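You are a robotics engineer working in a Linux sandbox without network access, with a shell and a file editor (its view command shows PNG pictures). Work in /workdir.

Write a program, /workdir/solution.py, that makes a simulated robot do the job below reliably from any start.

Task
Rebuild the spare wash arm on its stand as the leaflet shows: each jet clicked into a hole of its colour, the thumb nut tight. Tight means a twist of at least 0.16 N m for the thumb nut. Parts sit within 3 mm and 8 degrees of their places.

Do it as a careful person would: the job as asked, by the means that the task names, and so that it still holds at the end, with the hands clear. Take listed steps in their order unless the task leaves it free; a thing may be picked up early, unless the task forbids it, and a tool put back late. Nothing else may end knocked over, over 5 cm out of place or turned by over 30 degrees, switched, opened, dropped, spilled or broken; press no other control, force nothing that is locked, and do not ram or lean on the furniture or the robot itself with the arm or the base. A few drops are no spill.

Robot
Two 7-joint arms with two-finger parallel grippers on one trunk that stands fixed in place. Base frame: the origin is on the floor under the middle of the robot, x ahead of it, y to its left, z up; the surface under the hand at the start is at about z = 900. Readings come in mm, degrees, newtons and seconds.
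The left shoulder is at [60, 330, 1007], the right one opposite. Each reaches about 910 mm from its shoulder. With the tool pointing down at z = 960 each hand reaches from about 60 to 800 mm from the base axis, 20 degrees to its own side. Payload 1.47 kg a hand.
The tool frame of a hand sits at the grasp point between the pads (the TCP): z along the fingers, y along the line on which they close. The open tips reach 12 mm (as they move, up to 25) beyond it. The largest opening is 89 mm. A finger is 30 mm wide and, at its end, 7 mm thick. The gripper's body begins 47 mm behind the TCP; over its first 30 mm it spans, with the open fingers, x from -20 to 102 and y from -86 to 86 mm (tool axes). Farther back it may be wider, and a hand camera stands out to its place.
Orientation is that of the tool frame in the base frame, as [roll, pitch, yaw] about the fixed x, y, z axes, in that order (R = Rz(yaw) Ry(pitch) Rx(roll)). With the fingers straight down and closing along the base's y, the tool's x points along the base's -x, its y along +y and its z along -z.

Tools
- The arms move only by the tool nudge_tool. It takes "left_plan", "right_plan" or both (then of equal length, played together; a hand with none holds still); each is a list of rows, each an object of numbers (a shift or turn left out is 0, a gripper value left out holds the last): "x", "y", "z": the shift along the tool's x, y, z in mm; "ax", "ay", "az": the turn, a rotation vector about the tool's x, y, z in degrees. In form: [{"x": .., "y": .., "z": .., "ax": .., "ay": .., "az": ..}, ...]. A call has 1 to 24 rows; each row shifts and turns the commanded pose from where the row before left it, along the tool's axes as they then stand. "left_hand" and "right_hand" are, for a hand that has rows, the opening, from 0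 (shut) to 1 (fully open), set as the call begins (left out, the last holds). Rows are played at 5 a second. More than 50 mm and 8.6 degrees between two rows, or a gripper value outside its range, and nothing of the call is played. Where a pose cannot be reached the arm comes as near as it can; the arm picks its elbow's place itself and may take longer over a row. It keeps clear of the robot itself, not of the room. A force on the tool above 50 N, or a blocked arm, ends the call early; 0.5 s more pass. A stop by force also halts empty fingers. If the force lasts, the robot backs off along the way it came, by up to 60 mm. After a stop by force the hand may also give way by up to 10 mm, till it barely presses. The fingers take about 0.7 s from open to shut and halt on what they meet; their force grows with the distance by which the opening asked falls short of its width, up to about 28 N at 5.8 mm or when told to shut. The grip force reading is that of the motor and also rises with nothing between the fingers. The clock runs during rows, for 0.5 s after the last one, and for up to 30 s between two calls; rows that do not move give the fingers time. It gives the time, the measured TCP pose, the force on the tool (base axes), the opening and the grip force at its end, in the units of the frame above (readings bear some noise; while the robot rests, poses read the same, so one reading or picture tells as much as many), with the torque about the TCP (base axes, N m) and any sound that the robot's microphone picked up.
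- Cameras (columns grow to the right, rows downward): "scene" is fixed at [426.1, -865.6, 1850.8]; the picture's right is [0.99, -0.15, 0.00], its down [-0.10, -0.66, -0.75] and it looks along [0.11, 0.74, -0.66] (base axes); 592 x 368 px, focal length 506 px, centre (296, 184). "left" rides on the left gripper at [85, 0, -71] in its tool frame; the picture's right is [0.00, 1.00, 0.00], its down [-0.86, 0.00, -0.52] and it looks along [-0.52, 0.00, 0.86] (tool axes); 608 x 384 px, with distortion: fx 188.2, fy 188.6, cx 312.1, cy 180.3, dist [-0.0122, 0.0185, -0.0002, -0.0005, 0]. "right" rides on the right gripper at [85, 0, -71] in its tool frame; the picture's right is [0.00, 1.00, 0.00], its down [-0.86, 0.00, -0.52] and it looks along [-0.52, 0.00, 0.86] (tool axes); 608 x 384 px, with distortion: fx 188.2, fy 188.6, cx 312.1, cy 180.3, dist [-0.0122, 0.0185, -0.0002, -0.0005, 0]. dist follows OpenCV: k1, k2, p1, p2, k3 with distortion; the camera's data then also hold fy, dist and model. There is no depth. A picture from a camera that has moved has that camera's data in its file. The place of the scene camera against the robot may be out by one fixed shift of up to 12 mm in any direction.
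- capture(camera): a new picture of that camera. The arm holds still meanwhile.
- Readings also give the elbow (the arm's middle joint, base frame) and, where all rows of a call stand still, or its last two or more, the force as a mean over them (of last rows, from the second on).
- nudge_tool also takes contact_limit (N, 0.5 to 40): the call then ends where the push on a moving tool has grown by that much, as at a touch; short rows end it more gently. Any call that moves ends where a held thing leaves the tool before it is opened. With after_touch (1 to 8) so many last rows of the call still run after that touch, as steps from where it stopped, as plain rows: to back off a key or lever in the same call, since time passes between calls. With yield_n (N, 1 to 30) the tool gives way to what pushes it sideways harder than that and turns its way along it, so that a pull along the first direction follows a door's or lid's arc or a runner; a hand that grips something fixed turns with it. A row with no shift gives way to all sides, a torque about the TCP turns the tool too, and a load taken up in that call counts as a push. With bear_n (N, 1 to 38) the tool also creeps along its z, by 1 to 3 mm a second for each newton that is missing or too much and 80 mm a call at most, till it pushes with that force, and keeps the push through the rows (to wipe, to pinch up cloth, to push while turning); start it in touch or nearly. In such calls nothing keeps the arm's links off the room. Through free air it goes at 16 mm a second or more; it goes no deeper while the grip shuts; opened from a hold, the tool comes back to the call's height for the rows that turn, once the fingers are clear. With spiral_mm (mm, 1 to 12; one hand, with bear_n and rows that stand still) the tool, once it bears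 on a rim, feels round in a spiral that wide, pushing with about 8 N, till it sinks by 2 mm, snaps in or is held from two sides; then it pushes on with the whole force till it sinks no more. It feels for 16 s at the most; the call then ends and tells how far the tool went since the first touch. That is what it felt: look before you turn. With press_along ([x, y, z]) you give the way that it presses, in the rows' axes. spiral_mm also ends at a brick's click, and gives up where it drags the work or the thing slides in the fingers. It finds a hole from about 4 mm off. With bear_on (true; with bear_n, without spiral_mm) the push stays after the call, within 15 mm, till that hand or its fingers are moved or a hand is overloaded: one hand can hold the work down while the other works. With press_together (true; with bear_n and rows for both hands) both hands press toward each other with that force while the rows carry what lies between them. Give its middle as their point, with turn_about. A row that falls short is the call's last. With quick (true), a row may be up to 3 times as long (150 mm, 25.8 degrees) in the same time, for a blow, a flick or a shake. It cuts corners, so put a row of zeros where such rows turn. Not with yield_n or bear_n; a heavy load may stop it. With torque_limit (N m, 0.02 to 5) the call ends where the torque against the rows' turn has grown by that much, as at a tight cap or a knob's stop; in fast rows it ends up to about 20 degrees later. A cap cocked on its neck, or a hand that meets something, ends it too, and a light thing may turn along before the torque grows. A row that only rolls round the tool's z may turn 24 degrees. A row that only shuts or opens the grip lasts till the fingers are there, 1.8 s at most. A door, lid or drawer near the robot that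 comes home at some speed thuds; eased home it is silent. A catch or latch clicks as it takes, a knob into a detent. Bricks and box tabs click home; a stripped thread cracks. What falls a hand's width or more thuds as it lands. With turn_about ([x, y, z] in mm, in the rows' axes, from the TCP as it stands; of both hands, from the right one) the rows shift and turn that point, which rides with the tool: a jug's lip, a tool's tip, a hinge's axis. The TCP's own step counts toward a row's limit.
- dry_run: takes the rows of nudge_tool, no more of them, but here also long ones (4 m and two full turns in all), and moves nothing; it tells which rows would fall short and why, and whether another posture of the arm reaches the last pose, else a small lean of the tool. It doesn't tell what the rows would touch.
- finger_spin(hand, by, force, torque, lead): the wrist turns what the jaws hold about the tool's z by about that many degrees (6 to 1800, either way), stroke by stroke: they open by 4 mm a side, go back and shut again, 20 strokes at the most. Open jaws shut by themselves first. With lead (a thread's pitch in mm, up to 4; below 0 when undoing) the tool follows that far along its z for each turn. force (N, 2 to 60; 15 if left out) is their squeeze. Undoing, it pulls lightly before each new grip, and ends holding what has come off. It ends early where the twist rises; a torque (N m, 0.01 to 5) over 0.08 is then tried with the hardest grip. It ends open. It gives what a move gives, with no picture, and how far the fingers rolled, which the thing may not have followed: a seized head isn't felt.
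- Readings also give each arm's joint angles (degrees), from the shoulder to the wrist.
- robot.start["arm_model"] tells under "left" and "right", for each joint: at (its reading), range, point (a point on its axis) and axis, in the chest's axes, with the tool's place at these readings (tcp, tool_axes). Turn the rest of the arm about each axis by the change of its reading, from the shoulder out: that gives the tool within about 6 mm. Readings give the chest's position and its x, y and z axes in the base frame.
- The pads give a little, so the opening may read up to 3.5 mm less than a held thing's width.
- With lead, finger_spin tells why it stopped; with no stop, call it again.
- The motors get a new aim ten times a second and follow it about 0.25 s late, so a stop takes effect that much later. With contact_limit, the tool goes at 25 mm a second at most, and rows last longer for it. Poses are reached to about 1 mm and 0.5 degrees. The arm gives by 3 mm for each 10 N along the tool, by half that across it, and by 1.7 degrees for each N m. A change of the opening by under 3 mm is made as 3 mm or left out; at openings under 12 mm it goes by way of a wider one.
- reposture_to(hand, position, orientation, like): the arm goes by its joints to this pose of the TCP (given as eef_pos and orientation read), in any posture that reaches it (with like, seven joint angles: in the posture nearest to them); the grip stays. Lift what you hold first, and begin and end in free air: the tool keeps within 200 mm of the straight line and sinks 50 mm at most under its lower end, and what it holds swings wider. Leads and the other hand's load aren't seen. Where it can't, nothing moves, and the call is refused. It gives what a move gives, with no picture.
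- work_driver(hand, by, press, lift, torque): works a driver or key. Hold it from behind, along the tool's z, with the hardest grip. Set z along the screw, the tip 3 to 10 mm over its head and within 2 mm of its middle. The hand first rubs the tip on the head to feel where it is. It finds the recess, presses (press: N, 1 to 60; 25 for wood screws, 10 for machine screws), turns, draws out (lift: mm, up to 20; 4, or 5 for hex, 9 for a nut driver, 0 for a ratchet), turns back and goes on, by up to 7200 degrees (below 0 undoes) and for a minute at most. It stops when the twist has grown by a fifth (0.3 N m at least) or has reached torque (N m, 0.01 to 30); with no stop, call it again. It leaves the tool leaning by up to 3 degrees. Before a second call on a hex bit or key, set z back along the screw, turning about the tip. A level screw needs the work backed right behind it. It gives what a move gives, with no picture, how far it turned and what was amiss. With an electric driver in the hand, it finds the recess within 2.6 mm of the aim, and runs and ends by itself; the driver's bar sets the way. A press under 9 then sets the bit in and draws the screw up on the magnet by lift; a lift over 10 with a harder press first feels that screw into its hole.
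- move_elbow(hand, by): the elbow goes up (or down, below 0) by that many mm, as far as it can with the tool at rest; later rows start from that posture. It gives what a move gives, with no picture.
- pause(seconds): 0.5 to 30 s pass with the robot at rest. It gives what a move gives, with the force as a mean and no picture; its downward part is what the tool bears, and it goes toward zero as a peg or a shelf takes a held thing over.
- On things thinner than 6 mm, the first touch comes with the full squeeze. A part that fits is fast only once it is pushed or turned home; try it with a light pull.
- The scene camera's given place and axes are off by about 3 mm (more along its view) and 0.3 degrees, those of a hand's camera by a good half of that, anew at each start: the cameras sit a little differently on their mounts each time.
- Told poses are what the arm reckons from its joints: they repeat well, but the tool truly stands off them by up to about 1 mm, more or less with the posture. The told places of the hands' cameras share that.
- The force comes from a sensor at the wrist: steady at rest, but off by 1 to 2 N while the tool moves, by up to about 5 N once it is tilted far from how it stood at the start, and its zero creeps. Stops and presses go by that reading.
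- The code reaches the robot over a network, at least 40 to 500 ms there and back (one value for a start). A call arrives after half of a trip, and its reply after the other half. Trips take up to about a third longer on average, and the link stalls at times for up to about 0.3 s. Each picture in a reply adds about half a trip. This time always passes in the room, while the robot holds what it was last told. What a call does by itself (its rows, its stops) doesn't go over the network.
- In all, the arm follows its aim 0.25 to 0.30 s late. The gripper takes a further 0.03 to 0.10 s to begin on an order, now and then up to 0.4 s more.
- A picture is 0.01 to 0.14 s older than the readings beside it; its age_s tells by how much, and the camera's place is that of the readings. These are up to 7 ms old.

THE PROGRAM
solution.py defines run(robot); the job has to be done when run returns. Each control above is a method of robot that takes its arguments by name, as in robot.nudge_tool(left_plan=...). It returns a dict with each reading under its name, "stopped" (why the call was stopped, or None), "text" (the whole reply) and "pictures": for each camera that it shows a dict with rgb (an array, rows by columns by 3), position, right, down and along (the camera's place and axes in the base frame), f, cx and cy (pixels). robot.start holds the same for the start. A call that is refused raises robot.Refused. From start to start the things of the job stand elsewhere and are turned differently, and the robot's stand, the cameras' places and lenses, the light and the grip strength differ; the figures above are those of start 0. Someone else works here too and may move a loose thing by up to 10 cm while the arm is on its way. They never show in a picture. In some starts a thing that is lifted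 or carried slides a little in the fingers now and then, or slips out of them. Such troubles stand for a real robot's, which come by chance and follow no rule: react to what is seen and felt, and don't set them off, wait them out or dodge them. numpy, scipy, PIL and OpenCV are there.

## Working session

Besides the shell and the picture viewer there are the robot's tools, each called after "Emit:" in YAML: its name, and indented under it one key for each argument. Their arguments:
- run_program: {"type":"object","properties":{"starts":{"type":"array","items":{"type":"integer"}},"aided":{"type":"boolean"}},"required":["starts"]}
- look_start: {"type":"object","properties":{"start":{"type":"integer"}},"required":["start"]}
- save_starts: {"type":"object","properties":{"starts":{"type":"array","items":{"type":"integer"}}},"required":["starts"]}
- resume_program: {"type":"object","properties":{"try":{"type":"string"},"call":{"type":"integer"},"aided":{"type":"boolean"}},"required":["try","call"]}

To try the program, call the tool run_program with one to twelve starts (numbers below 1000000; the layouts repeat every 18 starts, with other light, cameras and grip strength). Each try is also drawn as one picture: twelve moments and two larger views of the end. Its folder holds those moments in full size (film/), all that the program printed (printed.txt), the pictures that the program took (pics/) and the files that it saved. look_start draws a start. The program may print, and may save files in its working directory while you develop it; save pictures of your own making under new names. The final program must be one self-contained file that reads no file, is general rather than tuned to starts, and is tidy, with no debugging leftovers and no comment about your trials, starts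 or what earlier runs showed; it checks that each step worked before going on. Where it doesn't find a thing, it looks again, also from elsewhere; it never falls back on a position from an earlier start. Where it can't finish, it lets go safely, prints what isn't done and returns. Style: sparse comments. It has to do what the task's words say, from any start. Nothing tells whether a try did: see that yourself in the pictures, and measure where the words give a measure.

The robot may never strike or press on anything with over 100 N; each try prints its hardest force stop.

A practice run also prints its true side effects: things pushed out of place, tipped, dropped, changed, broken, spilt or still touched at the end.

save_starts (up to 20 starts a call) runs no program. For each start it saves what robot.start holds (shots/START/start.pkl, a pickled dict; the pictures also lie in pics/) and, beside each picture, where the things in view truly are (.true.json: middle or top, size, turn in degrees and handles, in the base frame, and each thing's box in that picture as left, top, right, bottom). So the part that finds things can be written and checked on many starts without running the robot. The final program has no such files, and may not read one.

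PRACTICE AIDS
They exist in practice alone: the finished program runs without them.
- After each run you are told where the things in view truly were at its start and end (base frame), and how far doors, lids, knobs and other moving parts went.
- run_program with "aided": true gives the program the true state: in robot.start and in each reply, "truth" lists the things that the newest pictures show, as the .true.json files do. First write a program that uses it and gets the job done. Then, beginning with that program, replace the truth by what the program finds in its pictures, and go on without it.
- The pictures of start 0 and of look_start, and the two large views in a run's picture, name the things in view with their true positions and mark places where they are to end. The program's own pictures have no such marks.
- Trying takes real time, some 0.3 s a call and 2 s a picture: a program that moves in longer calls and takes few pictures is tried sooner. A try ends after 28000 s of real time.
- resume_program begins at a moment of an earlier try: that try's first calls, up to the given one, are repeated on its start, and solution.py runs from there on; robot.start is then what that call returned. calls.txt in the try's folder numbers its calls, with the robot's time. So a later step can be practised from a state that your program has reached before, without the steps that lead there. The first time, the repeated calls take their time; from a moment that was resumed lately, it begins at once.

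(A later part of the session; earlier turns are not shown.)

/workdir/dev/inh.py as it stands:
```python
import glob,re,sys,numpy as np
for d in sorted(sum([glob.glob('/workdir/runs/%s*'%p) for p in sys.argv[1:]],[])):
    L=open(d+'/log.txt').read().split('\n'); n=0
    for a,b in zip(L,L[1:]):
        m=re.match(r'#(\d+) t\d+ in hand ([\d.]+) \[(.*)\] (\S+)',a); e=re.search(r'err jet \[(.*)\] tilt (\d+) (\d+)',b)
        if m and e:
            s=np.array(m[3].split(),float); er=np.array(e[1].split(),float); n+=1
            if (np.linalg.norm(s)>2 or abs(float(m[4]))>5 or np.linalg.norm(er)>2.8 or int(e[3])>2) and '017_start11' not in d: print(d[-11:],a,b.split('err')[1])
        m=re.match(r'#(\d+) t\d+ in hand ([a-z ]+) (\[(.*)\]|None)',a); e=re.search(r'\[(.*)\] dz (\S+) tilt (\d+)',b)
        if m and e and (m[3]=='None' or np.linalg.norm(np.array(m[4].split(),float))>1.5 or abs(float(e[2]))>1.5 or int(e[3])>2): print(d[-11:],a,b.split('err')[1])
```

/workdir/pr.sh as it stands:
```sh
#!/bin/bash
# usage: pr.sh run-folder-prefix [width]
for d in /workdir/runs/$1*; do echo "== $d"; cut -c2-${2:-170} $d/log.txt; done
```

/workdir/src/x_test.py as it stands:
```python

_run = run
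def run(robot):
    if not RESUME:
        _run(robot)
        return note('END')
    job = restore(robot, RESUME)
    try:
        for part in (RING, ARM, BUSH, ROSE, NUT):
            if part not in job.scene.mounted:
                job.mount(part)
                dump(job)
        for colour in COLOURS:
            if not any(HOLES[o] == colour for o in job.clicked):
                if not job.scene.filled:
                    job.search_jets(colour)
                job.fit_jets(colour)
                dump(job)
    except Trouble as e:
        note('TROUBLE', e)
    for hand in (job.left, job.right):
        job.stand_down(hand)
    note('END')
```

Emit:
run_program:
  starts: [8,11,5,15,16,17,36,37,40,44,45,47]
  aided: true

```text
start 8: the program ran to its end; ended at 953 s after 655 calls; force stops 0; side effects: none; picture: runs/018_start8/film.png
truly, at the start (base frame, mm): spindle stand middle [591.0, 23.0, 959.0], turned -93.0 degrees; bearing ring middle [569.0, 166.0, 906.0], turned -145.0 degrees; spare wash arm middle [440.0, 16.0, 913.0], turned -90.0 degrees; hub bush middle [655.0, 285.0, 920.0], turned -87.0 degrees; rinse rose middle [651.0, 363.0, 911.0], turned -87.0 degrees; thumb nut middle [561.0, 360.0, 913.0], turned -87.0 degrees; spray jet middle [558.0, -298.0, 920.0], turned -90.0 degrees; spray jet middle [614.0, -166.0, 909.0], turned -92.0 degrees; spray jet middle [485.0, -129.0, 909.0], turned 128.0 degrees; spray jet middle [603.0, -298.0, 920.0], turned -90.0 degrees; spray jet middle [648.0, -242.0, 920.0], turned -90.0 degrees; spray jet middle [513.0, -298.0, 920.0], turned -90.0 degrees; spray jet middle [648.0, -298.0, 920.0], turned -90.0 degrees; spray jet middle [559.0, -179.0, 909.0], turned 113.0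 degrees; jet tray middle [580.0, -270.0, 910.0], turned -90.0 degrees; hub parts tray middle [608.0, 323.0, 911.0], turned -87.0 degrees
truly, at the end (base frame, mm): spindle stand middle [591.0, 23.0, 959.0], turned -94.0 degrees; spare wash arm middle [591.0, 24.0, 965.0], turned -60.0 degrees; hub bush middle [592.0, 24.0, 974.0], turned -109.0 degrees; rinse rose middle [591.0, 24.0, 997.0], turned -75.0 degrees; thumb nut middle [591.0, 24.0, 1014.0], turned -109.0 degrees; spray jet middle [564.0, 72.0, 975.0], turned -59.0 degrees; spray jet middle [638.0, -58.0, 975.0], turned -96.0 degrees; spray jet middle [658.0, -93.0, 975.0], turned 152.0 degrees; spray jet middle [505.0, 176.0, 975.0], turned -63.0 degrees; spray jet middle [544.0, 107.0, 975.0], turned -75.0 degrees; spray jet middle [618.0, -24.0, 975.0], turned -62.0 degrees; spray jet middle [525.0, 142.0, 975.0], turned -63.0 degrees; spray jet middle [678.0, -128.0, 975.0], turned -104.0 degrees; hub parts tray middle [608.0, 322.0, 911.0], turned -87.0 degrees; jet tray middle [580.0, -270.0, 910.0], turned -90.0 degrees
#655 t953 END

start 11: the program ran to its end; ended at 1109 s after 690 calls; force stops 0; side effects: none; picture: runs/018_start11/film.png
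truly, at the start (base frame, mm): spindle stand middle [569.0, 2.0, 959.0], turned -176.0 degrees; bearing ring middle [541.0, 186.0, 906.0], turned 47.0 degrees; spare wash arm middle [433.0, 150.0, 913.0], turned -93.0 degrees; hub bush middle [648.0, 316.0, 920.0], turned -79.0 degrees; rinse rose middle [633.0, 392.0, 911.0], turned -79.0 degrees; thumb nut middle [545.0, 377.0, 913.0], turned -79.0 degrees; spray jet middle [555.0, -298.0, 920.0], turned -92.0 degrees; spray jet middle [602.0, -244.0, 920.0], turned -92.0 degrees; spray jet middle [467.0, -247.0, 914.0], turned 173.0 degrees; spray jet middle [600.0, -300.0, 920.0], turned -92.0 degrees; spray jet middle [647.0, -245.0, 920.0], turned -92.0 degrees; spray jet middle [510.0, -296.0, 920.0], turned -92.0 degrees; spray jet middle [645.0, -301.0, 920.0], turned -92.0 degrees; spray jet middle [492.0, -127.0, 909.0], turned -163.0 degrees; jet tray middle [579.0, -271.0, 910.0], turned -92.0 degrees
truly, at the end (base frame, mm): spindle stand middle [569.0, 2.0, 959.0], turned -176.0 degrees; bearing ring middle [571.0, 2.0, 946.0], turned 32.0 degrees; spare wash arm middle [571.0, 1.0, 965.0], turned -78.0 degrees; hub bush middle [570.0, 2.0, 974.0], turned -111.0 degrees; rinse rose middle [570.0, 2.0, 997.0], turned -117.0 degrees; thumb nut middle [570.0, 2.0, 1014.0], turned -113.0 degrees; spray jet middle [582.0, -53.0, 975.0], turned -83.0 degrees; spray jet middle [559.0, 55.0, 975.0], turned -92.0 degrees; spray jet middle [599.0, -131.0, 975.0], turned -141.0 degrees; spray jet middle [534.0, 172.0, 975.0], turned -80.0 degrees; spray jet middle [551.0, 94.0, 975.0], turned -93.0 degrees; spray jet middle [590.0, -92.0, 975.0], turned -82.0 degrees; spray jet middle [542.0, 133.0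, 975.0], turned -91.0 degrees; spray jet middle [607.0, -170.0, 975.0], turned 43.0 degrees; hub parts tray middle [596.0, 346.0, 911.0], turned -79.0 degrees; jet tray middle [579.0, -271.0, 910.0], turned -92.0 degrees
#600 t964 SLIPPED a part slipped out of the fingers
#690 t1109 END

start 5: the program ran to its end; ended at 1221 s after 661 calls; force stops 0; side effects: none; picture: runs/018_start5/film.png
truly, at the start (base frame, mm): spindle stand middle [592.0, 32.0, 959.0], turned -100.0 degrees; bearing ring middle [541.0, 180.0, 906.0], turned -31.0 degrees; spare wash arm middle [425.0, 26.0, 913.0], turned -97.0 degrees; hub bush middle [648.0, 295.0, 920.0], turned -90.0 degrees; rinse rose middle [648.0, 373.0, 911.0], turned -90.0 degrees; thumb nut middle [558.0, 376.0, 913.0], turned -90.0 degrees; spray jet middle [543.0, -298.0, 921.0], turned -89.0 degrees; spray jet middle [494.0, -212.0, 915.0], turned -103.0 degrees; spray jet middle [587.0, -210.0, 915.0], turned 94.0 degrees; spray jet middle [588.0, -297.0, 921.0], turned -89.0 degrees; spray jet middle [632.0, -240.0, 921.0], turned -89.0 degrees; spray jet middle [498.0, -299.0, 921.0], turned -89.0 degrees; spray jet middle [633.0, -296.0, 921.0], turned -89.0 degrees; spray jet middle [603.0, -161.0, 909.0], turned 62.0 degrees; jet tray middle [565.0, -269.0, 910.0], turned -89.0 degrees; hub parts tray middle [603.0, 335.0, 911.0], turned -90.0 degrees
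truly, at the end (base frame, mm): spindle stand middle [592.0, 32.0, 959.0], turned -100.0 degrees; spare wash arm middle [593.0, 33.0, 965.0], turned -60.0 degrees; hub bush middle [593.0, 33.0, 974.0], turned -111.0 degrees; rinse rose middle [593.0, 33.0, 997.0], turned -160.0 degrees; thumb nut middle [592.0, 33.0, 1014.0], turned -120.0 degrees; spray jet middle [640.0, -49.0, 975.0], turned -92.0 degrees; spray jet middle [659.0, -84.0, 975.0], turned -1.0 degrees; spray jet middle [506.0, 185.0, 975.0], turned -60.0 degrees; spray jet middle [545.0, 116.0, 975.0], turned -73.0 degrees; spray jet middle [565.0, 81.0, 975.0], turned -57.0 degrees; spray jet middle [526.0, 151.0, 975.0], turned -59.0 degrees; spray jet middle [679.0, -119.0, 975.0], turned -136.0 degrees; jet tray middle [565.0, -269.0, 910.0], turned -89.0 degrees; hub parts tray middle [603.0, 335.0, 911.0], turned -90.0 degrees
#661 t1221 END

start 15: the program ran to its end; ended at 1131 s after 648 calls; force stops 0; side effects: none; picture: runs/018_start15/film.png
truly, at the start (base frame, mm): spindle stand middle [640.0, 119.0, 959.0], turned -3.0 degrees; bearing ring middle [605.0, 353.0, 910.0], turned -94.0 degrees; spare wash arm middle [474.0, 135.0, 913.0], turned -90.0 degrees; hub bush middle [695.0, 347.0, 920.0], turned -94.0 degrees; rinse rose middle [700.0, 425.0, 911.0], turned -94.0 degrees; thumb nut middle [610.0, 433.0, 913.0], turned -94.0 degrees; spray jet middle [608.0, -248.0, 920.0], turned -90.0 degrees; spray jet middle [616.0, -124.0, 909.0], turned -4.0 degrees; spray jet middle [572.0, -91.0, 909.0], turned 77.0 degrees; spray jet middle [653.0, -248.0, 920.0], turned -90.0 degrees; spray jet middle [698.0, -192.0, 920.0], turned -90.0 degrees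; spray jet middle [563.0, -248.0, 920.0], turned -90.0 degrees; spray jet middle [698.0, -248.0, 920.0], turned -90.0 degrees; spray jet middle [523.0, -187.0, 909.0], turned -89.0 degrees; jet tray middle [630.0, -220.0, 910.0], turned -90.0 degrees
truly, at the end (base frame, mm): spindle stand middle [659.0, 169.0, 959.0], turned -3.0 degrees; bearing ring middle [659.0, 169.0, 946.0], turned -114.0 degrees; spare wash arm middle [659.0, 169.0, 965.0], turned -83.0 degrees; hub bush middle [658.0, 169.0, 974.0], turned -113.0 degrees; rinse rose middle [658.0, 169.0, 997.0], turned -149.0 degrees; thumb nut middle [658.0, 169.0, 1014.0], turned -119.0 degrees; spray jet middle [651.0, 224.0, 975.0], turned -111.0 degrees; spray jet middle [671.0, 75.0, 975.0], turned 172.0 degrees; spray jet middle [676.0, 35.0, 975.0], turned -111.0 degrees; spray jet middle [636.0, 343.0, 975.0], turned -37.0 degrees; spray jet middle [646.0, 263.0, 975.0], turned -80.0 degrees; spray jet middle [666.0, 114.0, 975.0], turned -100.0 degrees; spray jet middle [641.0, 303.0, 975.0], turned -82.0 degrees; spray jet middle [681.0, -5.0, 975.0], turned 158.0 degrees; hub parts tray middle [652.0, 390.0, 911.0], turned -94.0 degrees
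#648 t1131 END

start 16: the program ran to its end; ended at 1034 s after 643 calls; force stops 0; side effects: none; picture: runs/018_start16/film.png
truly, at the start (base frame, mm): spindle stand middle [594.0, 50.0, 959.0], turned -35.0 degrees; bearing ring middle [531.0, 338.0, 910.0], turned 155.0 degrees; spare wash arm middle [517.0, 224.0, 913.0], turned -10.0 degrees; hub bush middle [617.0, 363.0, 920.0], turned -86.0 degrees; rinse rose middle [611.0, 440.0, 911.0], turned -86.0 degrees; thumb nut middle [521.0, 436.0, 913.0], turned -86.0 degrees; spray jet middle [608.0, -248.0, 920.0], turned -90.0 degrees; spray jet middle [521.0, -135.0, 909.0], turned -59.0 degrees; spray jet middle [640.0, -80.0, 909.0], turned -33.0 degrees; spray jet middle [653.0, -248.0, 920.0], turned -90.0 degrees; spray jet middle [698.0, -192.0, 920.0], turned -90.0 degrees; spray jet middle [563.0, -248.0, 920.0], turned -90.0 degrees; spray jet middle [698.0, -248.0, 920.0], turned -90.0 degrees; spray jet middle [598.0, -123.0, 909.0], turned 71.0 degrees; jet tray middle [630.0, -220.0, 910.0], turned -90.0 degrees; label drawer middle [351.0, 0.0, 771.0], slid to 0.0 (shut 0.0, open 240.0)
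truly, at the end (base frame, mm): spindle stand middle [594.0, 50.0, 959.0], turned -35.0 degrees; spare wash arm middle [594.0, 51.0, 965.0], turned -110.0 degrees; hub bush middle [594.0, 51.0, 974.0], turned -167.0 degrees; rinse rose middle [594.0, 51.0, 997.0], turned 154.0 degrees; thumb nut middle [594.0, 50.0, 1014.0], turned -122.0 degrees; spray jet middle [613.0, 102.0, 975.0], turned -123.0 degrees; spray jet middle [561.0, -38.0, 975.0], turned -134.0 degrees; spray jet middle [547.0, -76.0, 975.0], turned 176.0 degrees; spray jet middle [655.0, 215.0, 975.0], turned -81.0 degrees; spray jet middle [627.0, 140.0, 975.0], turned -124.0 degrees; spray jet middle [575.0, -1.0, 975.0], turned -127.0 degrees; spray jet middle [641.0, 177.0, 975.0], turned -65.0 degrees; spray jet middle [534.0, -114.0, 975.0], turned 161.0 degrees; hub parts tray middle [569.0, 399.0, 911.0], turned -86.0 degrees
truly, parts that move: label drawer slides from 0 (shut) to 240 (open) mm: 0 at the start, 0 to 0 on the way, 0 at the end
#643 t1034 END

start 17: the program crashed; ended at 546 s after 335 calls; force stops 0; side effects: wa jet0 is still touched; picture: runs/018_start17/film.png
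truly, at the start (base frame, mm): spindle stand middle [590.0, 30.0, 959.0], turned -90.0 degrees; bearing ring middle [562.0, 156.0, 906.0], turned -58.0 degrees; spare wash arm middle [450.0, 32.0, 913.0], turned -85.0 degrees; hub bush middle [666.0, 273.0, 920.0], turned -98.0 degrees; rinse rose middle [678.0, 350.0, 911.0], turned -98.0 degrees; thumb nut middle [589.0, 365.0, 913.0], turned -98.0 degrees; spray jet middle [558.0, -298.0, 921.0], turned -90.0 degrees; spray jet middle [530.0, -149.0, 909.0], turned -170.0 degrees; spray jet middle [570.0, -175.0, 909.0], turned -86.0 degrees; spray jet middle [603.0, -298.0, 921.0], turned -90.0 degrees; spray jet middle [648.0, -242.0, 921.0], turned -90.0 degrees; spray jet middle [513.0, -298.0, 921.0], turned -90.0 degrees; spray jet middle [648.0, -298.0, 921.0], turned -90.0 degrees; spray jet middle [489.0, -190.0, 909.0], turned 47.0 degrees; jet tray middle [580.0, -270.0, 910.0], turned -90.0 degrees
truly, at the end (base frame, mm): spindle stand middle [590.0, 30.0, 959.0], turned -90.0 degrees; spare wash arm middle [590.0, 32.0, 965.0], turned -65.0 degrees; rinse rose middle [590.0, 32.0, 997.0], turned -174.0 degrees; thumb nut middle [590.0, 31.0, 1014.0], turned -112.0 degrees; spray jet middle [530.0, 64.0, 1007.0], turned -65.0 degrees; spray jet middle [631.0, -54.0, 976.0], turned -92.0 degrees; spray jet middle [570.0, -175.0, 909.0], turned -86.0 degrees; spray jet middle [603.0, -298.0, 920.0], turned -90.0 degrees; spray jet middle [648.0, -242.0, 920.0], turned -90.0 degrees; spray jet middle [613.0, -18.0, 976.0], turned -64.0 degrees; spray jet middle [648.0, -298.0, 920.0], turned -90.0 degrees; spray jet middle [489.0, -190.0, 909.0], turned 47.0 degrees; hub parts tray middle [628.0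, 319.0, 911.0], turned -98.0 degrees; wash arm leaflet middle [864.0, 130.0, 1033.0], turned -94.0 degrees; jet tray middle [580.0, -270.0, 910.0], turned -90.0 degrees
solution.py:2118: RuntimeWarning: invalid value encountered in arccos
  if axis is not None: note('   err', name, p + 6 * axis - t['centre'], 'tilt', round(np.degrees(np.arccos(-axis[2]))), t['tilt'])
Traceback (most recent call last):
  File "solution.py", line 2072, in run
    _run(robot)
    ~~~~^^^^^^^
  File "solution.py", line 2060, in run
    job.rebuild()
    ~~~~~~~~~~~^^
  File "solution.py", line 2036, in rebuild
    self.fit_jets(colour)
    ~~~~~~~~~~~~~^^^^^^^^
  File "solution.py", line 2017, in fit_jets
    self.bring_jet(colour, empty)
    ~~~~~~~~~~~~~~^^^^^^^^^^^^^^^
  File "solution.py", line 1970, in bring_jet
    return self.insert(hand, colour, hold, offsets) if hold else self.lose(jet)
           ~~~~~~~~~~~^^^^^^^^^^^^^^^^^^^^^^^^^^^^^
  File "solution.py", line 1873, in insert
    hold, hole = self.sight_hole(hand, colour, hold, offset, yaw)
                 ~~~~~~~~~~~~~~~^^^^^^^^^^^^^^^^^^^^^^^^^^^^^^^^^
  File "solution.py", line 1855, in sight_hole
    hold = held_jet(view, colour, hold, self.scene)
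  File "solution.py", line 1614, in held_jet
    truth('jet', seen, axis=axis)  #D
    ~~~~~^^^^^^^^^^^^^^^^^^^^^^^^
  File "solution.py", line 2118, in truth
    if axis is not None: note('   err', name, p + 6 * axis - t['centre'], 'tilt', round(np.degrees(np.arccos(-axis[2]))), t['tilt'])
                                                                                  ~~~~~^^^^^^^^^^^^^^^^^^^^^^^^^^^^^^^^^
ValueError: cannot convert float NaN to integer

start 36: the program ran to its end; ended at 1069 s after 677 calls; force stops 0; side effects: none; picture: runs/018_start36/film.png
truly, at the start (base frame, mm): spindle stand middle [640.0, 106.0, 959.0], turned -87.0 degrees; bearing ring middle [589.0, 250.0, 906.0], turned 27.0 degrees; spare wash arm middle [495.0, 82.0, 913.0], turned -87.0 degrees; hub bush middle [675.0, 350.0, 920.0], turned -90.0 degrees; rinse rose middle [675.0, 428.0, 911.0], turned -90.0 degrees; thumb nut middle [585.0, 430.0, 913.0], turned -90.0 degrees; spray jet middle [607.0, -246.0, 920.0], turned -91.0 degrees; spray jet middle [585.0, -89.0, 909.0], turned -143.0 degrees; spray jet middle [593.0, -124.0, 909.0], turned 97.0 degrees; spray jet middle [652.0, -247.0, 920.0], turned -91.0 degrees; spray jet middle [699.0, -192.0, 920.0], turned -91.0 degrees; spray jet middle [562.0, -245.0, 920.0], turned -91.0 degrees; spray jet middle [697.0, -248.0, 920.0], turned -91.0 degrees; spray jet middle [642.0, -136.0, 909.0], turned -28.0 degrees; jet tray middle [631.0, -218.0, 910.0], turned -91.0 degrees
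truly, at the end (base frame, mm): spindle stand middle [641.0, 106.0, 959.0], turned -87.0 degrees; bearing ring middle [642.0, 107.0, 946.0], turned 15.0 degrees; spare wash arm middle [641.0, 106.0, 965.0], turned -69.0 degrees; hub bush middle [642.0, 106.0, 974.0], turned -114.0 degrees; rinse rose middle [641.0, 106.0, 997.0], turned -151.0 degrees; thumb nut middle [641.0, 107.0, 1014.0], turned -119.0 degrees; spray jet middle [622.0, 158.0, 975.0], turned -83.0 degrees; spray jet middle [675.0, 18.0, 975.0], turned 151.0 degrees; spray jet middle [690.0, -20.0, 975.0], turned 155.0 degrees; spray jet middle [579.0, 270.0, 975.0], turned -85.0 degrees; spray jet middle [608.0, 195.0, 975.0], turned -83.0 degrees; spray jet middle [661.0, 55.0, 975.0], turned -71.0 degrees; spray jet middle [593.0, 233.0, 975.0], turned -70.0 degrees; spray jet middle [704.0, -57.0, 975.0], turned -39.0 degrees; hub parts tray middle [630.0, 390.0, 911.0], turned -90.0 degrees
#677 t1069 END

start 37: the program ran to its end; ended at 998 s after 631 calls; force stops 0; side effects: none; picture: runs/018_start37/film.png
truly, at the start (base frame, mm): spindle stand middle [589.0, 97.0, 959.0], turned -85.0 degrees; bearing ring middle [561.0, 301.0, 906.0], turned -168.0 degrees; spare wash arm middle [449.0, 135.0, 913.0], turned -97.0 degrees; hub bush middle [621.0, 406.0, 920.0], turned -91.0 degrees; rinse rose middle [622.0, 484.0, 911.0], turned -91.0 degrees; thumb nut middle [532.0, 487.0, 913.0], turned -91.0 degrees; spray jet middle [562.0, -199.0, 920.0], turned -87.0 degrees; spray jet middle [604.0, -141.0, 920.0], turned -87.0 degrees; spray jet middle [563.0, -35.0, 909.0], turned -165.0 degrees; spray jet middle [607.0, -197.0, 920.0], turned -87.0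 degrees; spray jet middle [649.0, -138.0, 920.0], turned -87.0 degrees; spray jet middle [517.0, -202.0, 920.0], turned -87.0 degrees; spray jet middle [652.0, -194.0, 920.0], turned -87.0 degrees; spray jet middle [486.0, -91.0, 912.0], turned 32.0 degrees; jet tray middle [583.0, -170.0, 910.0], turned -87.0 degrees; hub parts tray middle [577.0, 447.0, 911.0], turned -91.0 degrees
truly, at the end (base frame, mm): spindle stand middle [590.0, 97.0, 959.0], turned -85.0 degrees; spare wash arm middle [590.0, 98.0, 965.0], turned -61.0 degrees; hub bush middle [590.0, 97.0, 974.0], turned -122.0 degrees; rinse rose middle [590.0, 97.0, 997.0], turned -160.0 degrees; thumb nut middle [590.0, 98.0, 1014.0], turned -128.0 degrees; spray jet middle [617.0, 50.0, 975.0], turned -73.0 degrees; spray jet middle [564.0, 146.0, 975.0], turned -71.0 degrees; spray jet middle [656.0, -20.0, 975.0], turned -84.0 degrees; spray jet middle [505.0, 251.0, 975.0], turned -74.0 degrees; spray jet middle [544.0, 181.0, 975.0], turned -72.0 degrees; spray jet middle [637.0, 15.0, 975.0], turned -74.0 degrees; spray jet middle [524.0, 216.0, 975.0], turned -78.0 degrees; spray jet middle [676.0, -55.0, 975.0], turned 27.0 degrees; hub parts tray middle [577.0, 447.0, 911.0], turned -91.0 degrees
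#631 t998 END

start 40: the program ran to its end; ended at 1150 s after 727 calls; force stops 0; side effects: none; picture: runs/018_start40/film.png
truly, at the start (base frame, mm): spindle stand middle [587.0, -13.0, 959.0], turned -87.0 degrees; bearing ring middle [535.0, 180.0, 906.0], turned -108.0 degrees; spare wash arm middle [425.0, 51.0, 913.0], turned -90.0 degrees; hub bush middle [626.0, 315.0, 920.0], turned -82.0 degrees; rinse rose middle [616.0, 392.0, 911.0], turned -82.0 degrees; thumb nut middle [527.0, 382.0, 913.0], turned -82.0 degrees; spray jet middle [581.0, -296.0, 921.0], turned -88.0 degrees; spray jet middle [642.0, -173.0, 909.0], turned 30.0 degrees; spray jet middle [486.0, -229.0, 912.0], turned -165.0 degrees; spray jet middle [626.0, -295.0, 921.0], turned -88.0 degrees; spray jet middle [669.0, -237.0, 921.0], turned -88.0 degrees; spray jet middle [536.0, -297.0, 921.0], turned -88.0 degrees; spray jet middle [671.0, -293.0, 921.0], turned -88.0 degrees; spray jet middle [531.0, -161.0, 909.0], turned -144.0 degrees; jet tray middle [602.0, -267.0, 910.0], turned -88.0 degrees
truly, at the end (base frame, mm): spindle stand middle [588.0, -12.0, 959.0], turned -88.0 degrees; bearing ring middle [589.0, -11.0, 946.0], turned -124.0 degrees; spare wash arm middle [588.0, -12.0, 965.0], turned -73.0 degrees; hub bush middle [588.0, -12.0, 974.0], turned -127.0 degrees; rinse rose middle [588.0, -11.0, 997.0], turned -91.0 degrees; thumb nut middle [588.0, -11.0, 1014.0], turned -120.0 degrees; spray jet middle [572.0, 41.0, 975.0], turned -70.0 degrees; spray jet middle [616.0, -103.0, 975.0], turned 48.0 degrees; spray jet middle [628.0, -141.0, 975.0], turned -103.0 degrees; spray jet middle [537.0, 155.0, 975.0], turned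 -62.0 degrees; spray jet middle [560.0, 79.0, 975.0], turned -86.0 degrees; spray jet middle [604.0, -64.0, 975.0], turned -72.0 degrees; spray jet middle [549.0, 117.0, 975.0], turned -72.0 degrees; spray jet middle [640.0, -179.0, 975.0], turned -136.0 degrees; hub parts tray middle [576.0, 348.0, 911.0], turned -82.0 degrees; jet tray middle [602.0, -267.0, 910.0], turned -88.0 degrees
#727 t1150 END

start 44: the program crashed; ended at 506 s after 321 calls; force stops 0; side effects: wa jet0 is still touched; picture: runs/018_start44/film.png
truly, at the start (base frame, mm): spindle stand middle [591.0, 23.0, 959.0], turned -93.0 degrees; bearing ring middle [569.0, 166.0, 906.0], turned -145.0 degrees; spare wash arm middle [440.0, 16.0, 913.0], turned -90.0 degrees; hub bush middle [655.0, 285.0, 920.0], turned -87.0 degrees; rinse rose middle [651.0, 363.0, 911.0], turned -87.0 degrees; thumb nut middle [561.0, 360.0, 913.0], turned -87.0 degrees; spray jet middle [558.0, -298.0, 920.0], turned -90.0 degrees; spray jet middle [614.0, -166.0, 909.0], turned -92.0 degrees; spray jet middle [485.0, -129.0, 909.0], turned 128.0 degrees; spray jet middle [603.0, -298.0, 920.0], turned -90.0 degrees; spray jet middle [648.0, -242.0, 920.0], turned -90.0 degrees; spray jet middle [513.0, -298.0, 920.0], turned -90.0 degrees; spray jet middle [648.0, -298.0, 920.0], turned -90.0 degrees; spray jet middle [559.0, -179.0, 909.0], turned 113.0 degrees; jet tray middle [580.0, -270.0, 910.0], turned -90.0 degrees
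truly, at the end (base frame, mm): spindle stand middle [591.0, 23.0, 959.0], turned -94.0 degrees; spare wash arm middle [591.0, 25.0, 965.0], turned -59.0 degrees; rinse rose middle [591.0, 25.0, 997.0], turned -74.0 degrees; thumb nut middle [591.0, 24.0, 1014.0], turned -114.0 degrees; spray jet middle [529.0, 51.0, 1007.0], turned -59.0 degrees; spray jet middle [640.0, -57.0, 976.0], turned -120.0 degrees; spray jet middle [485.0, -129.0, 909.0], turned 128.0 degrees; spray jet middle [603.0, -298.0, 921.0], turned -90.0 degrees; spray jet middle [648.0, -242.0, 921.0], turned -90.0 degrees; spray jet middle [619.0, -22.0, 976.0], turned -58.0 degrees; spray jet middle [648.0, -298.0, 921.0], turned -90.0 degrees; spray jet middle [559.0, -179.0, 909.0], turned 113.0 degrees; hub parts tray middle [608.0, 323.0, 911.0], turned -87.0 degrees; jet tray middle [580.0, -270.0, 910.0], turned -90.0 degrees; wash arm leaflet middle [918.0, 117.0, 1033.0], turned -93.0 degrees
solution.py:2118: RuntimeWarning: invalid value encountered in arccos
  if axis is not None: note('   err', name, p + 6 * axis - t['centre'], 'tilt', round(np.degrees(np.arccos(-axis[2]))), t['tilt'])
Traceback (most recent call last):
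  File "solution.py", line 2072, in run
    _run(robot)
    ~~~~^^^^^^^
  File "solution.py", line 2060, in run
    job.rebuild()
    ~~~~~~~~~~~^^
  File "solution.py", line 2036, in rebuild
    self.fit_jets(colour)
    ~~~~~~~~~~~~~^^^^^^^^
  File "solution.py", line 2017, in fit_jets
    self.bring_jet(colour, empty)
    ~~~~~~~~~~~~~~^^^^^^^^^^^^^^^
  File "solution.py", line 1970, in bring_jet
    return self.insert(hand, colour, hold, offsets) if hold else self.lose(jet)
           ~~~~~~~~~~~^^^^^^^^^^^^^^^^^^^^^^^^^^^^^
  File "solution.py", line 1873, in insert
    hold, hole = self.sight_hole(hand, colour, hold, offset, yaw)
                 ~~~~~~~~~~~~~~~^^^^^^^^^^^^^^^^^^^^^^^^^^^^^^^^^
  File "solution.py", line 1855, in sight_hole
    hold = held_jet(view, colour, hold, self.scene)
  File "solution.py", line 1614, in held_jet
    truth('jet', seen, axis=axis)  #D
    ~~~~~^^^^^^^^^^^^^^^^^^^^^^^^
  File "solution.py", line 2118, in truth
    if axis is not None: note('   err', name, p + 6 * axis - t['centre'], 'tilt', round(np.degrees(np.arccos(-axis[2]))), t['tilt'])
                                                                                  ~~~~~^^^^^^^^^^^^^^^^^^^^^^^^^^^^^^^^^
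ValueError: cannot convert float NaN to integer

start 45: the program ran to its end; ended at 1051 s after 675 calls; force stops 0; side effects: none; picture: runs/018_start45/film.png
truly, at the start (base frame, mm): spindle stand middle [647.0, 41.0, 959.0], turned -90.0 degrees; bearing ring middle [618.0, 190.0, 906.0], turned -152.0 degrees; spare wash arm middle [526.0, 168.0, 913.0], turned -90.0 degrees; hub bush middle [744.0, 295.0, 920.0], turned -95.0 degrees; rinse rose middle [751.0, 373.0, 911.0], turned -95.0 degrees; thumb nut middle [661.0, 382.0, 913.0], turned -95.0 degrees; spray jet middle [658.0, -298.0, 921.0], turned -90.0 degrees; spray jet middle [703.0, -242.0, 921.0], turned -90.0 degrees; spray jet middle [586.0, -187.0, 909.0], turned -62.0 degrees; spray jet middle [703.0, -298.0, 921.0], turned -90.0 degrees; spray jet middle [748.0, -242.0, 921.0], turned -90.0 degrees; spray jet middle [613.0, -298.0, 921.0], turned -90.0 degrees; spray jet middle [748.0, -298.0, 921.0], turned -90.0 degrees; spray jet middle [643.0, -188.0, 909.0], turned -32.0 degrees; label drawer middle [401.0, -50.0, 771.0], slid to 0.0 (shut 0.0, open 240.0)
truly, at the end (base frame, mm): spindle stand middle [647.0, 41.0, 959.0], turned -90.0 degrees; bearing ring middle [648.0, 42.0, 946.0], turned -163.0 degrees; spare wash arm middle [648.0, 42.0, 965.0], turned -67.0 degrees; hub bush middle [648.0, 42.0, 974.0], turned -119.0 degrees; rinse rose middle [647.0, 42.0, 997.0], turned -65.0 degrees; thumb nut middle [647.0, 42.0, 1014.0], turned -120.0 degrees; spray jet middle [669.0, -9.0, 975.0], turned -68.0 degrees; spray jet middle [626.0, 92.0, 975.0], turned -80.0 degrees; spray jet middle [700.0, -83.0, 975.0], turned -124.0 degrees; spray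 jet middle [580.0, 203.0, 975.0], turned -49.0 degrees; spray jet middle [611.0, 129.0, 975.0], turned -67.0 degrees; spray jet middle [685.0, -46.0, 975.0], turned -67.0 degrees; spray jet middle [595.0, 166.0, 975.0], turned -67.0 degrees; spray jet middle [716.0, -120.0, 975.0], turned -27.0 degrees
truly, parts that move: label drawer slides from 0 (shut) to 240 (open) mm: 0 at the start, 0 to 0 on the way, 0 at the end
#675 t1051 END

start 47: the program ran to its end; ended at 1166 s after 637 calls; force stops 0; side effects: none; picture: runs/018_start47/film.png
truly, at the start (base frame, mm): spindle stand middle [569.0, 2.0, 959.0], turned -176.0 degrees; bearing ring middle [541.0, 186.0, 906.0], turned 47.0 degrees; spare wash arm middle [433.0, 150.0, 913.0], turned -93.0 degrees; hub bush middle [648.0, 316.0, 920.0], turned -79.0 degrees; rinse rose middle [633.0, 392.0, 911.0], turned -79.0 degrees; thumb nut middle [545.0, 377.0, 913.0], turned -79.0 degrees; spray jet middle [555.0, -298.0, 920.0], turned -92.0 degrees; spray jet middle [602.0, -244.0, 920.0], turned -92.0 degrees; spray jet middle [467.0, -247.0, 914.0], turned 173.0 degrees; spray jet middle [600.0, -300.0, 920.0], turned -92.0 degrees; spray jet middle [647.0, -245.0, 920.0], turned -92.0 degrees; spray jet middle [510.0, -296.0, 920.0], turned -92.0 degrees; spray jet middle [645.0, -301.0, 920.0], turned -92.0 degrees; spray jet middle [492.0, -127.0, 909.0], turned -163.0 degrees; jet tray middle [579.0, -271.0, 910.0], turned -92.0 degrees
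truly, at the end (base frame, mm): spindle stand middle [569.0, 2.0, 959.0], turned -177.0 degrees; bearing ring middle [570.0, 2.0, 946.0], turned 32.0 degrees; spare wash arm middle [570.0, 2.0, 965.0], turned -80.0 degrees; hub bush middle [570.0, 2.0, 974.0], turned -112.0 degrees; rinse rose middle [570.0, 2.0, 997.0], turned -77.0 degrees; thumb nut middle [570.0, 2.0, 1014.0], turned -117.0 degrees; spray jet middle [580.0, -52.0, 975.0], turned -83.0 degrees; spray jet middle [561.0, 56.0, 975.0], turned -94.0 degrees; spray jet middle [594.0, -131.0, 975.0], turned -123.0 degrees; spray jet middle [539.0, 174.0, 975.0], turned -81.0 degrees; spray jet middle [554.0, 96.0, 975.0], turned -96.0 degrees; spray jet middle [587.0, -91.0, 975.0], turned -83.0 degrees; spray jet middle [546.0, 135.0, 975.0], turned -83.0 degrees; spray jet middle [601.0, -170.0, 975.0], turned -125.0 degrees; hub parts tray middle [596.0, 346.0, 911.0], turned -79.0 degrees; jet tray middle [579.0, -271.0, 910.0], turned -92.0 degrees
#637 t1165 END
```

```bash
cd /workdir; sed -i 's/np.arccos(-axis\[2\])/np.arccos(np.clip(-axis[2], -1, 1))/' src/z_dev.py; python3 dev/inh.py 018; ./pr.sh 018_start11 150 | awk '$1>=575 && $1<660' | grep -v "bar \|hole"; ./pr.sh 018_start5 150 | grep "pressed\|sits"
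```

```text
018_start16 #89 t166 in hand wash arm [ 0.4 -0.5 -1. ]  spare wash [-0.1 -0.8] dz 1.7 tilt 1
018_start40 #527 t859 in hand 0.74 [-4.1 -0.6 -1.1] 0  jet [-0.4 0.6 -1.5] tilt 2 2
018_start45 #57 t108 in hand bearing ring [-1.2 0.3 2. ]  bearing ring [1.7 0. ] dz 0.2 tilt 1
/018_start8 #88 t149 in hand wash arm [ 0.3 -1.2 0. ]  spare wash [ 0.6 -0.6] dz 1.6 tilt 0
575 t925 took False [-0.  0.3 0.1] 18.0 [-0.4 -0.2 0.7]
586 t943    err jet [ 0.1 -1.3 -0.4] tilt 90 90
586 t943 grasp red [388.4 -29.1 908.6] 18 yaw 44.83 lean -10.0 80.0 [-5. -0. 20.2]
589 t948 over jet 0.83 [0.5 0.7 0. ]
589 t948    err jet [ 0.6 -0.6 -0.4] tilt 90 90
598 t961 took False [0.2 0.1 1. ] 17.7 [-0.4 0.1 0.4]
600 t964    > nudge_tool stopped in row 3 (right hand): the held thing left the tool; the commanded pose is now the measured one []
600 t964 SLIPPED a part slipped out of the fingers
609 t975 jets [rL rR]
615 t984    err jet [-0.4 -0.9 -0.4] tilt 90 90
615 t984 grasp red [414.4 -8.3 908.6] 18 yaw -133.42 lean -15.0 75.0 [-5.  0. 21.8]
618 t991 over jet 0.91 [-0.  1.4 0. ]
618 t991    err jet [-0.4 0.5 -0.4] tilt 90 90
621 t996 took False [ 0.1 -0.1 -0. ] 17.7 [-0.3 -0.2 0.7]
626 t1007 in hand 0.87 [0.5 0.6 0.7] 0
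626 t1007    err jet [ 0.4 -1.2 0.4] tilt 1 0
634 t1021 insert -175 yaw 57.26 seated 10.86 10.57 [-0.9 -0.1 4.1] [-0.5 -0.4 1.5]
640 t1029 sits -175 0.86 [2. 4. 0.]
640 t1029 unwind right [ 557.9 -250.5 1021.4] [ 31.  -6.3 -43.1 136.4  89.1  61.7 -129.3]
642 t1034 unwound [ 15.3 -29.5  1.1 123.8  0.2 70.8  1.2]
642 t1034 grasp red [ 600.3 -300.4 926.1] 18 yaw -0.0 lean 30.0 30.0 [-10. -0. 21.]
645 t1038 over jet 0.9 [-0.8 -0.3 0. ]
645 t1038    err jet [-0.5 -0.7 -0.9] tilt 0 0
649 t1044 took False [0.2 0.1 0.2] 18.0 [-0.2 -0.1 0.3]
655 t1052 in hand 0.77 [0.1 0.5 0.3] 0
655 t1052    err jet [ 0.7 -1.3 -1.1] tilt 0 0
294 t578 sits -95 0.84 [-0.1 -0.9 0. ]
319 t620 sits -55 0.96 [ 0.1 -0.3 0. ]
348 t667 sits 55 0.96 [-0. -0.1 0. ]
379 t717 sits 95 0.97 [ 0.1 -0.1 0. ]
384 t725 sits -95 0.9 [ 0.7 -0.2 0. ]
393 t742 pressed [-95] 1 1 6.63
397 t746 sits -55 0.94 [0.3 0.9 0. ]
408 t765 pressed [-55] 2 2 4.13
413 t777 sits 55 0.83 [-0.5 2.5 0. ]
422 t794 pressed [55] 3 3 3.4
426 t798 sits 95 0.95 [1. 2.4 0. ]
434 t813 pressed [95] 4 4 5.8
513 t965 sits -135 0.88 [1.1 2.3 0. ]
544 t1014 sits 135 0.97 [ 0.1 -0.4 0. ]
549 t1024 sits -135 0.93 [ 0.6 -0.3 0. ]
552 t1030 sits 135 0.96 [-0.  1.2 0. ]
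567 t1056 pressed [-135 135] 6 6 1.47
603 t1119 sits -175 0.85 [1.5 3.8 0. ]
637 t1174 sits 175 0.96 [ 0.5 -1.2 0. ]
642 t1182 sits -175 0.94 [ 2.2 -0.6 0. ]
645 t1187 sits 175 0.94 [0.5 0.3 0. ]
655 t1208 pressed [-175 175] 8 8 1.27
```

View /workdir/runs/018_start5/film.png

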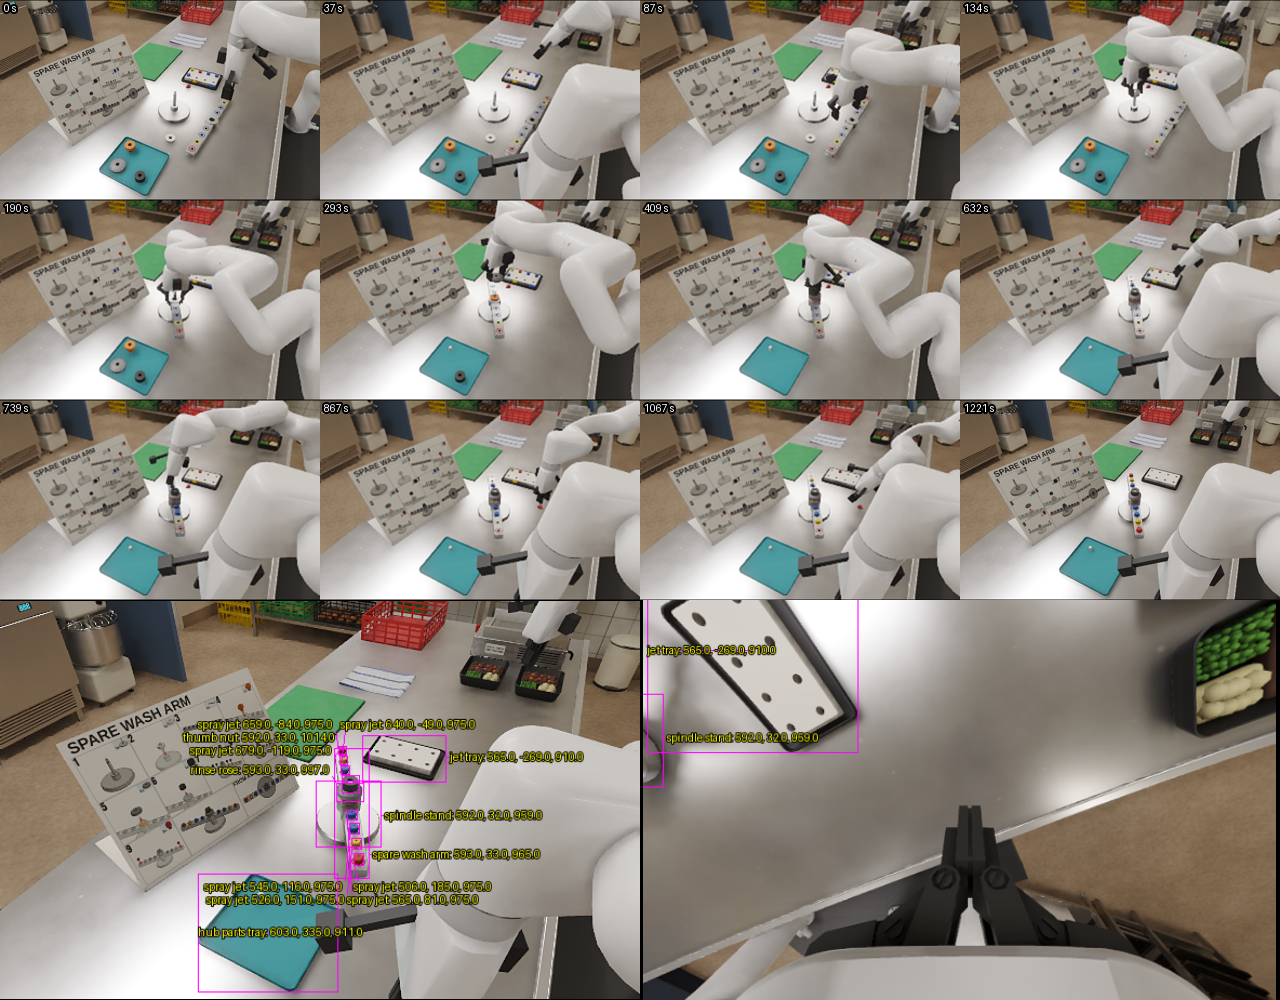

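```bash
cd /workdir && cat build.sh && wc -l src/*.py && cat src/a_base.py
```

```text
#!/bin/bash
# usage: build.sh [state file to resume from]
cd /workdir/src; (cat a_base.py b_vis.py c_vis.py d_arm.py e_job.py f_jets.py x_test.py z_dev.py; echo "RESUME = '${1:+/workdir/runs/$1}'") > ../solution.py; python3 -m py_compile ../solution.py && wc -l ../solution.py; date
    86 src/a_base.py
   261 src/b_vis.py
   271 src/c_vis.py
   309 src/d_arm.py
   598 src/e_job.py
   542 src/f_jets.py
    23 src/x_test.py
    45 src/z_dev.py
  2135 total
"""Rebuild the spare wash arm: ring, arm, bush, rose and nut go on the stand, then the jets."""
from collections import namedtuple
from heapq import heappop, heappush
from itertools import islice, product

import cv2
import numpy as np
from scipy.optimize import least_squares, minimize
from scipy.spatial.transform import Rotation

# Lengths are in mm, angles in degrees; heights of parts count from the table.
Part = namedtuple('Part', 'name radius thick height bore seat')
RING = Part('bearing ring', 19, 12, 12, 6.5, 40)
ARM = Part('wash arm', 26, 26, 26, 10.5, 52)
BUSH = Part('hub bush', 19, 12, 32, 6.5, 58)
ROSE = Part('rinse rose', 27, 14, 14, 6.3, 90)
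NUT = Part('thumb nut', 17, 18, 18, 5.5, 105)
TABLE = 900.
SPINDLE_TOP, BASE_RADIUS, BASE_TOP, PITCH = 119, 69.5, 14, 1.5
BAR_HALF, BAR_TOP = np.array([195., 16.]), 22
HOLES = {-175: 'red', -135: 'yellow', -95: 'blue', -55: 'blue',
         55: 'blue', 95: 'blue', 135: 'yellow', 175: 'red'}
COLOURS = ('blue', 'yellow', 'red')
BLOCK_HALF, BLOCK_TOP = np.array([82.6, 50.2]), 20
JET_TRAY_HALF, PARTS_TRAY_HALF, TRAY_RIM, TRAY_FLOOR = (95, 70), (95, 85), 12, 4
# A jet is two convex bodies, each a list of (offset from the head's centre toward the tip, radius).
JET_BODIES = (((-6.5, 7), (-3.8, 9), (6.5, 9)), ((6.5, 5), (15, 5), (18.5, 3)))
HEAD, TIP = 6.5, 18.5
UP = np.array([0., 0., 1.])


class Trouble(Exception):
    """A step could not be done."""


def norm(v):
    return float(np.linalg.norm(v))


def unit(v):
    return np.asarray(v, float) / max(norm(v), 1e-9)


def turn(vector):
    return cv2.Rodrigues(np.radians(np.asarray(vector, float)))[0]


def turn_of(matrix):
    return np.degrees(Rotation.from_matrix(matrix).as_rotvec())


def heading(angle):
    return np.array([np.cos(np.radians(angle)), np.sin(np.radians(angle)), 0.])


def azimuth(v):
    return float(np.degrees(np.arctan2(v[1], v[0])))


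def wrap(angle, period=360):
    return (angle + period / 2) % period - period / 2


def at(point, z):
    return np.array([point[0], point[1], z], float)


def apart(a, b):
    return float(np.hypot(a[0] - b[0], a[1] - b[1]))


def tool(yaw, lean=0.):
    """Fingers down with the camera toward yaw, then leant so that they point that way."""
    return turn([0, 0, yaw]) @ turn([0, -lean, 0]) @ np.diag([1., -1., -1.])


def reach(opening):
    """How far the fingertips stand beyond the TCP."""
    return float(np.interp(opening, [0, 14, 28, 40, 53, 71, 89], [24.5, 25.1, 24.9, 23.9, 22, 17.9, 12]))


def outline(opening):
    """Half width of the gripper at distances behind the fingertips."""
    half = opening / 2
    return (0, half + 7.5), (38, half + 9), (55, half + 24), (70, half + 42)
```

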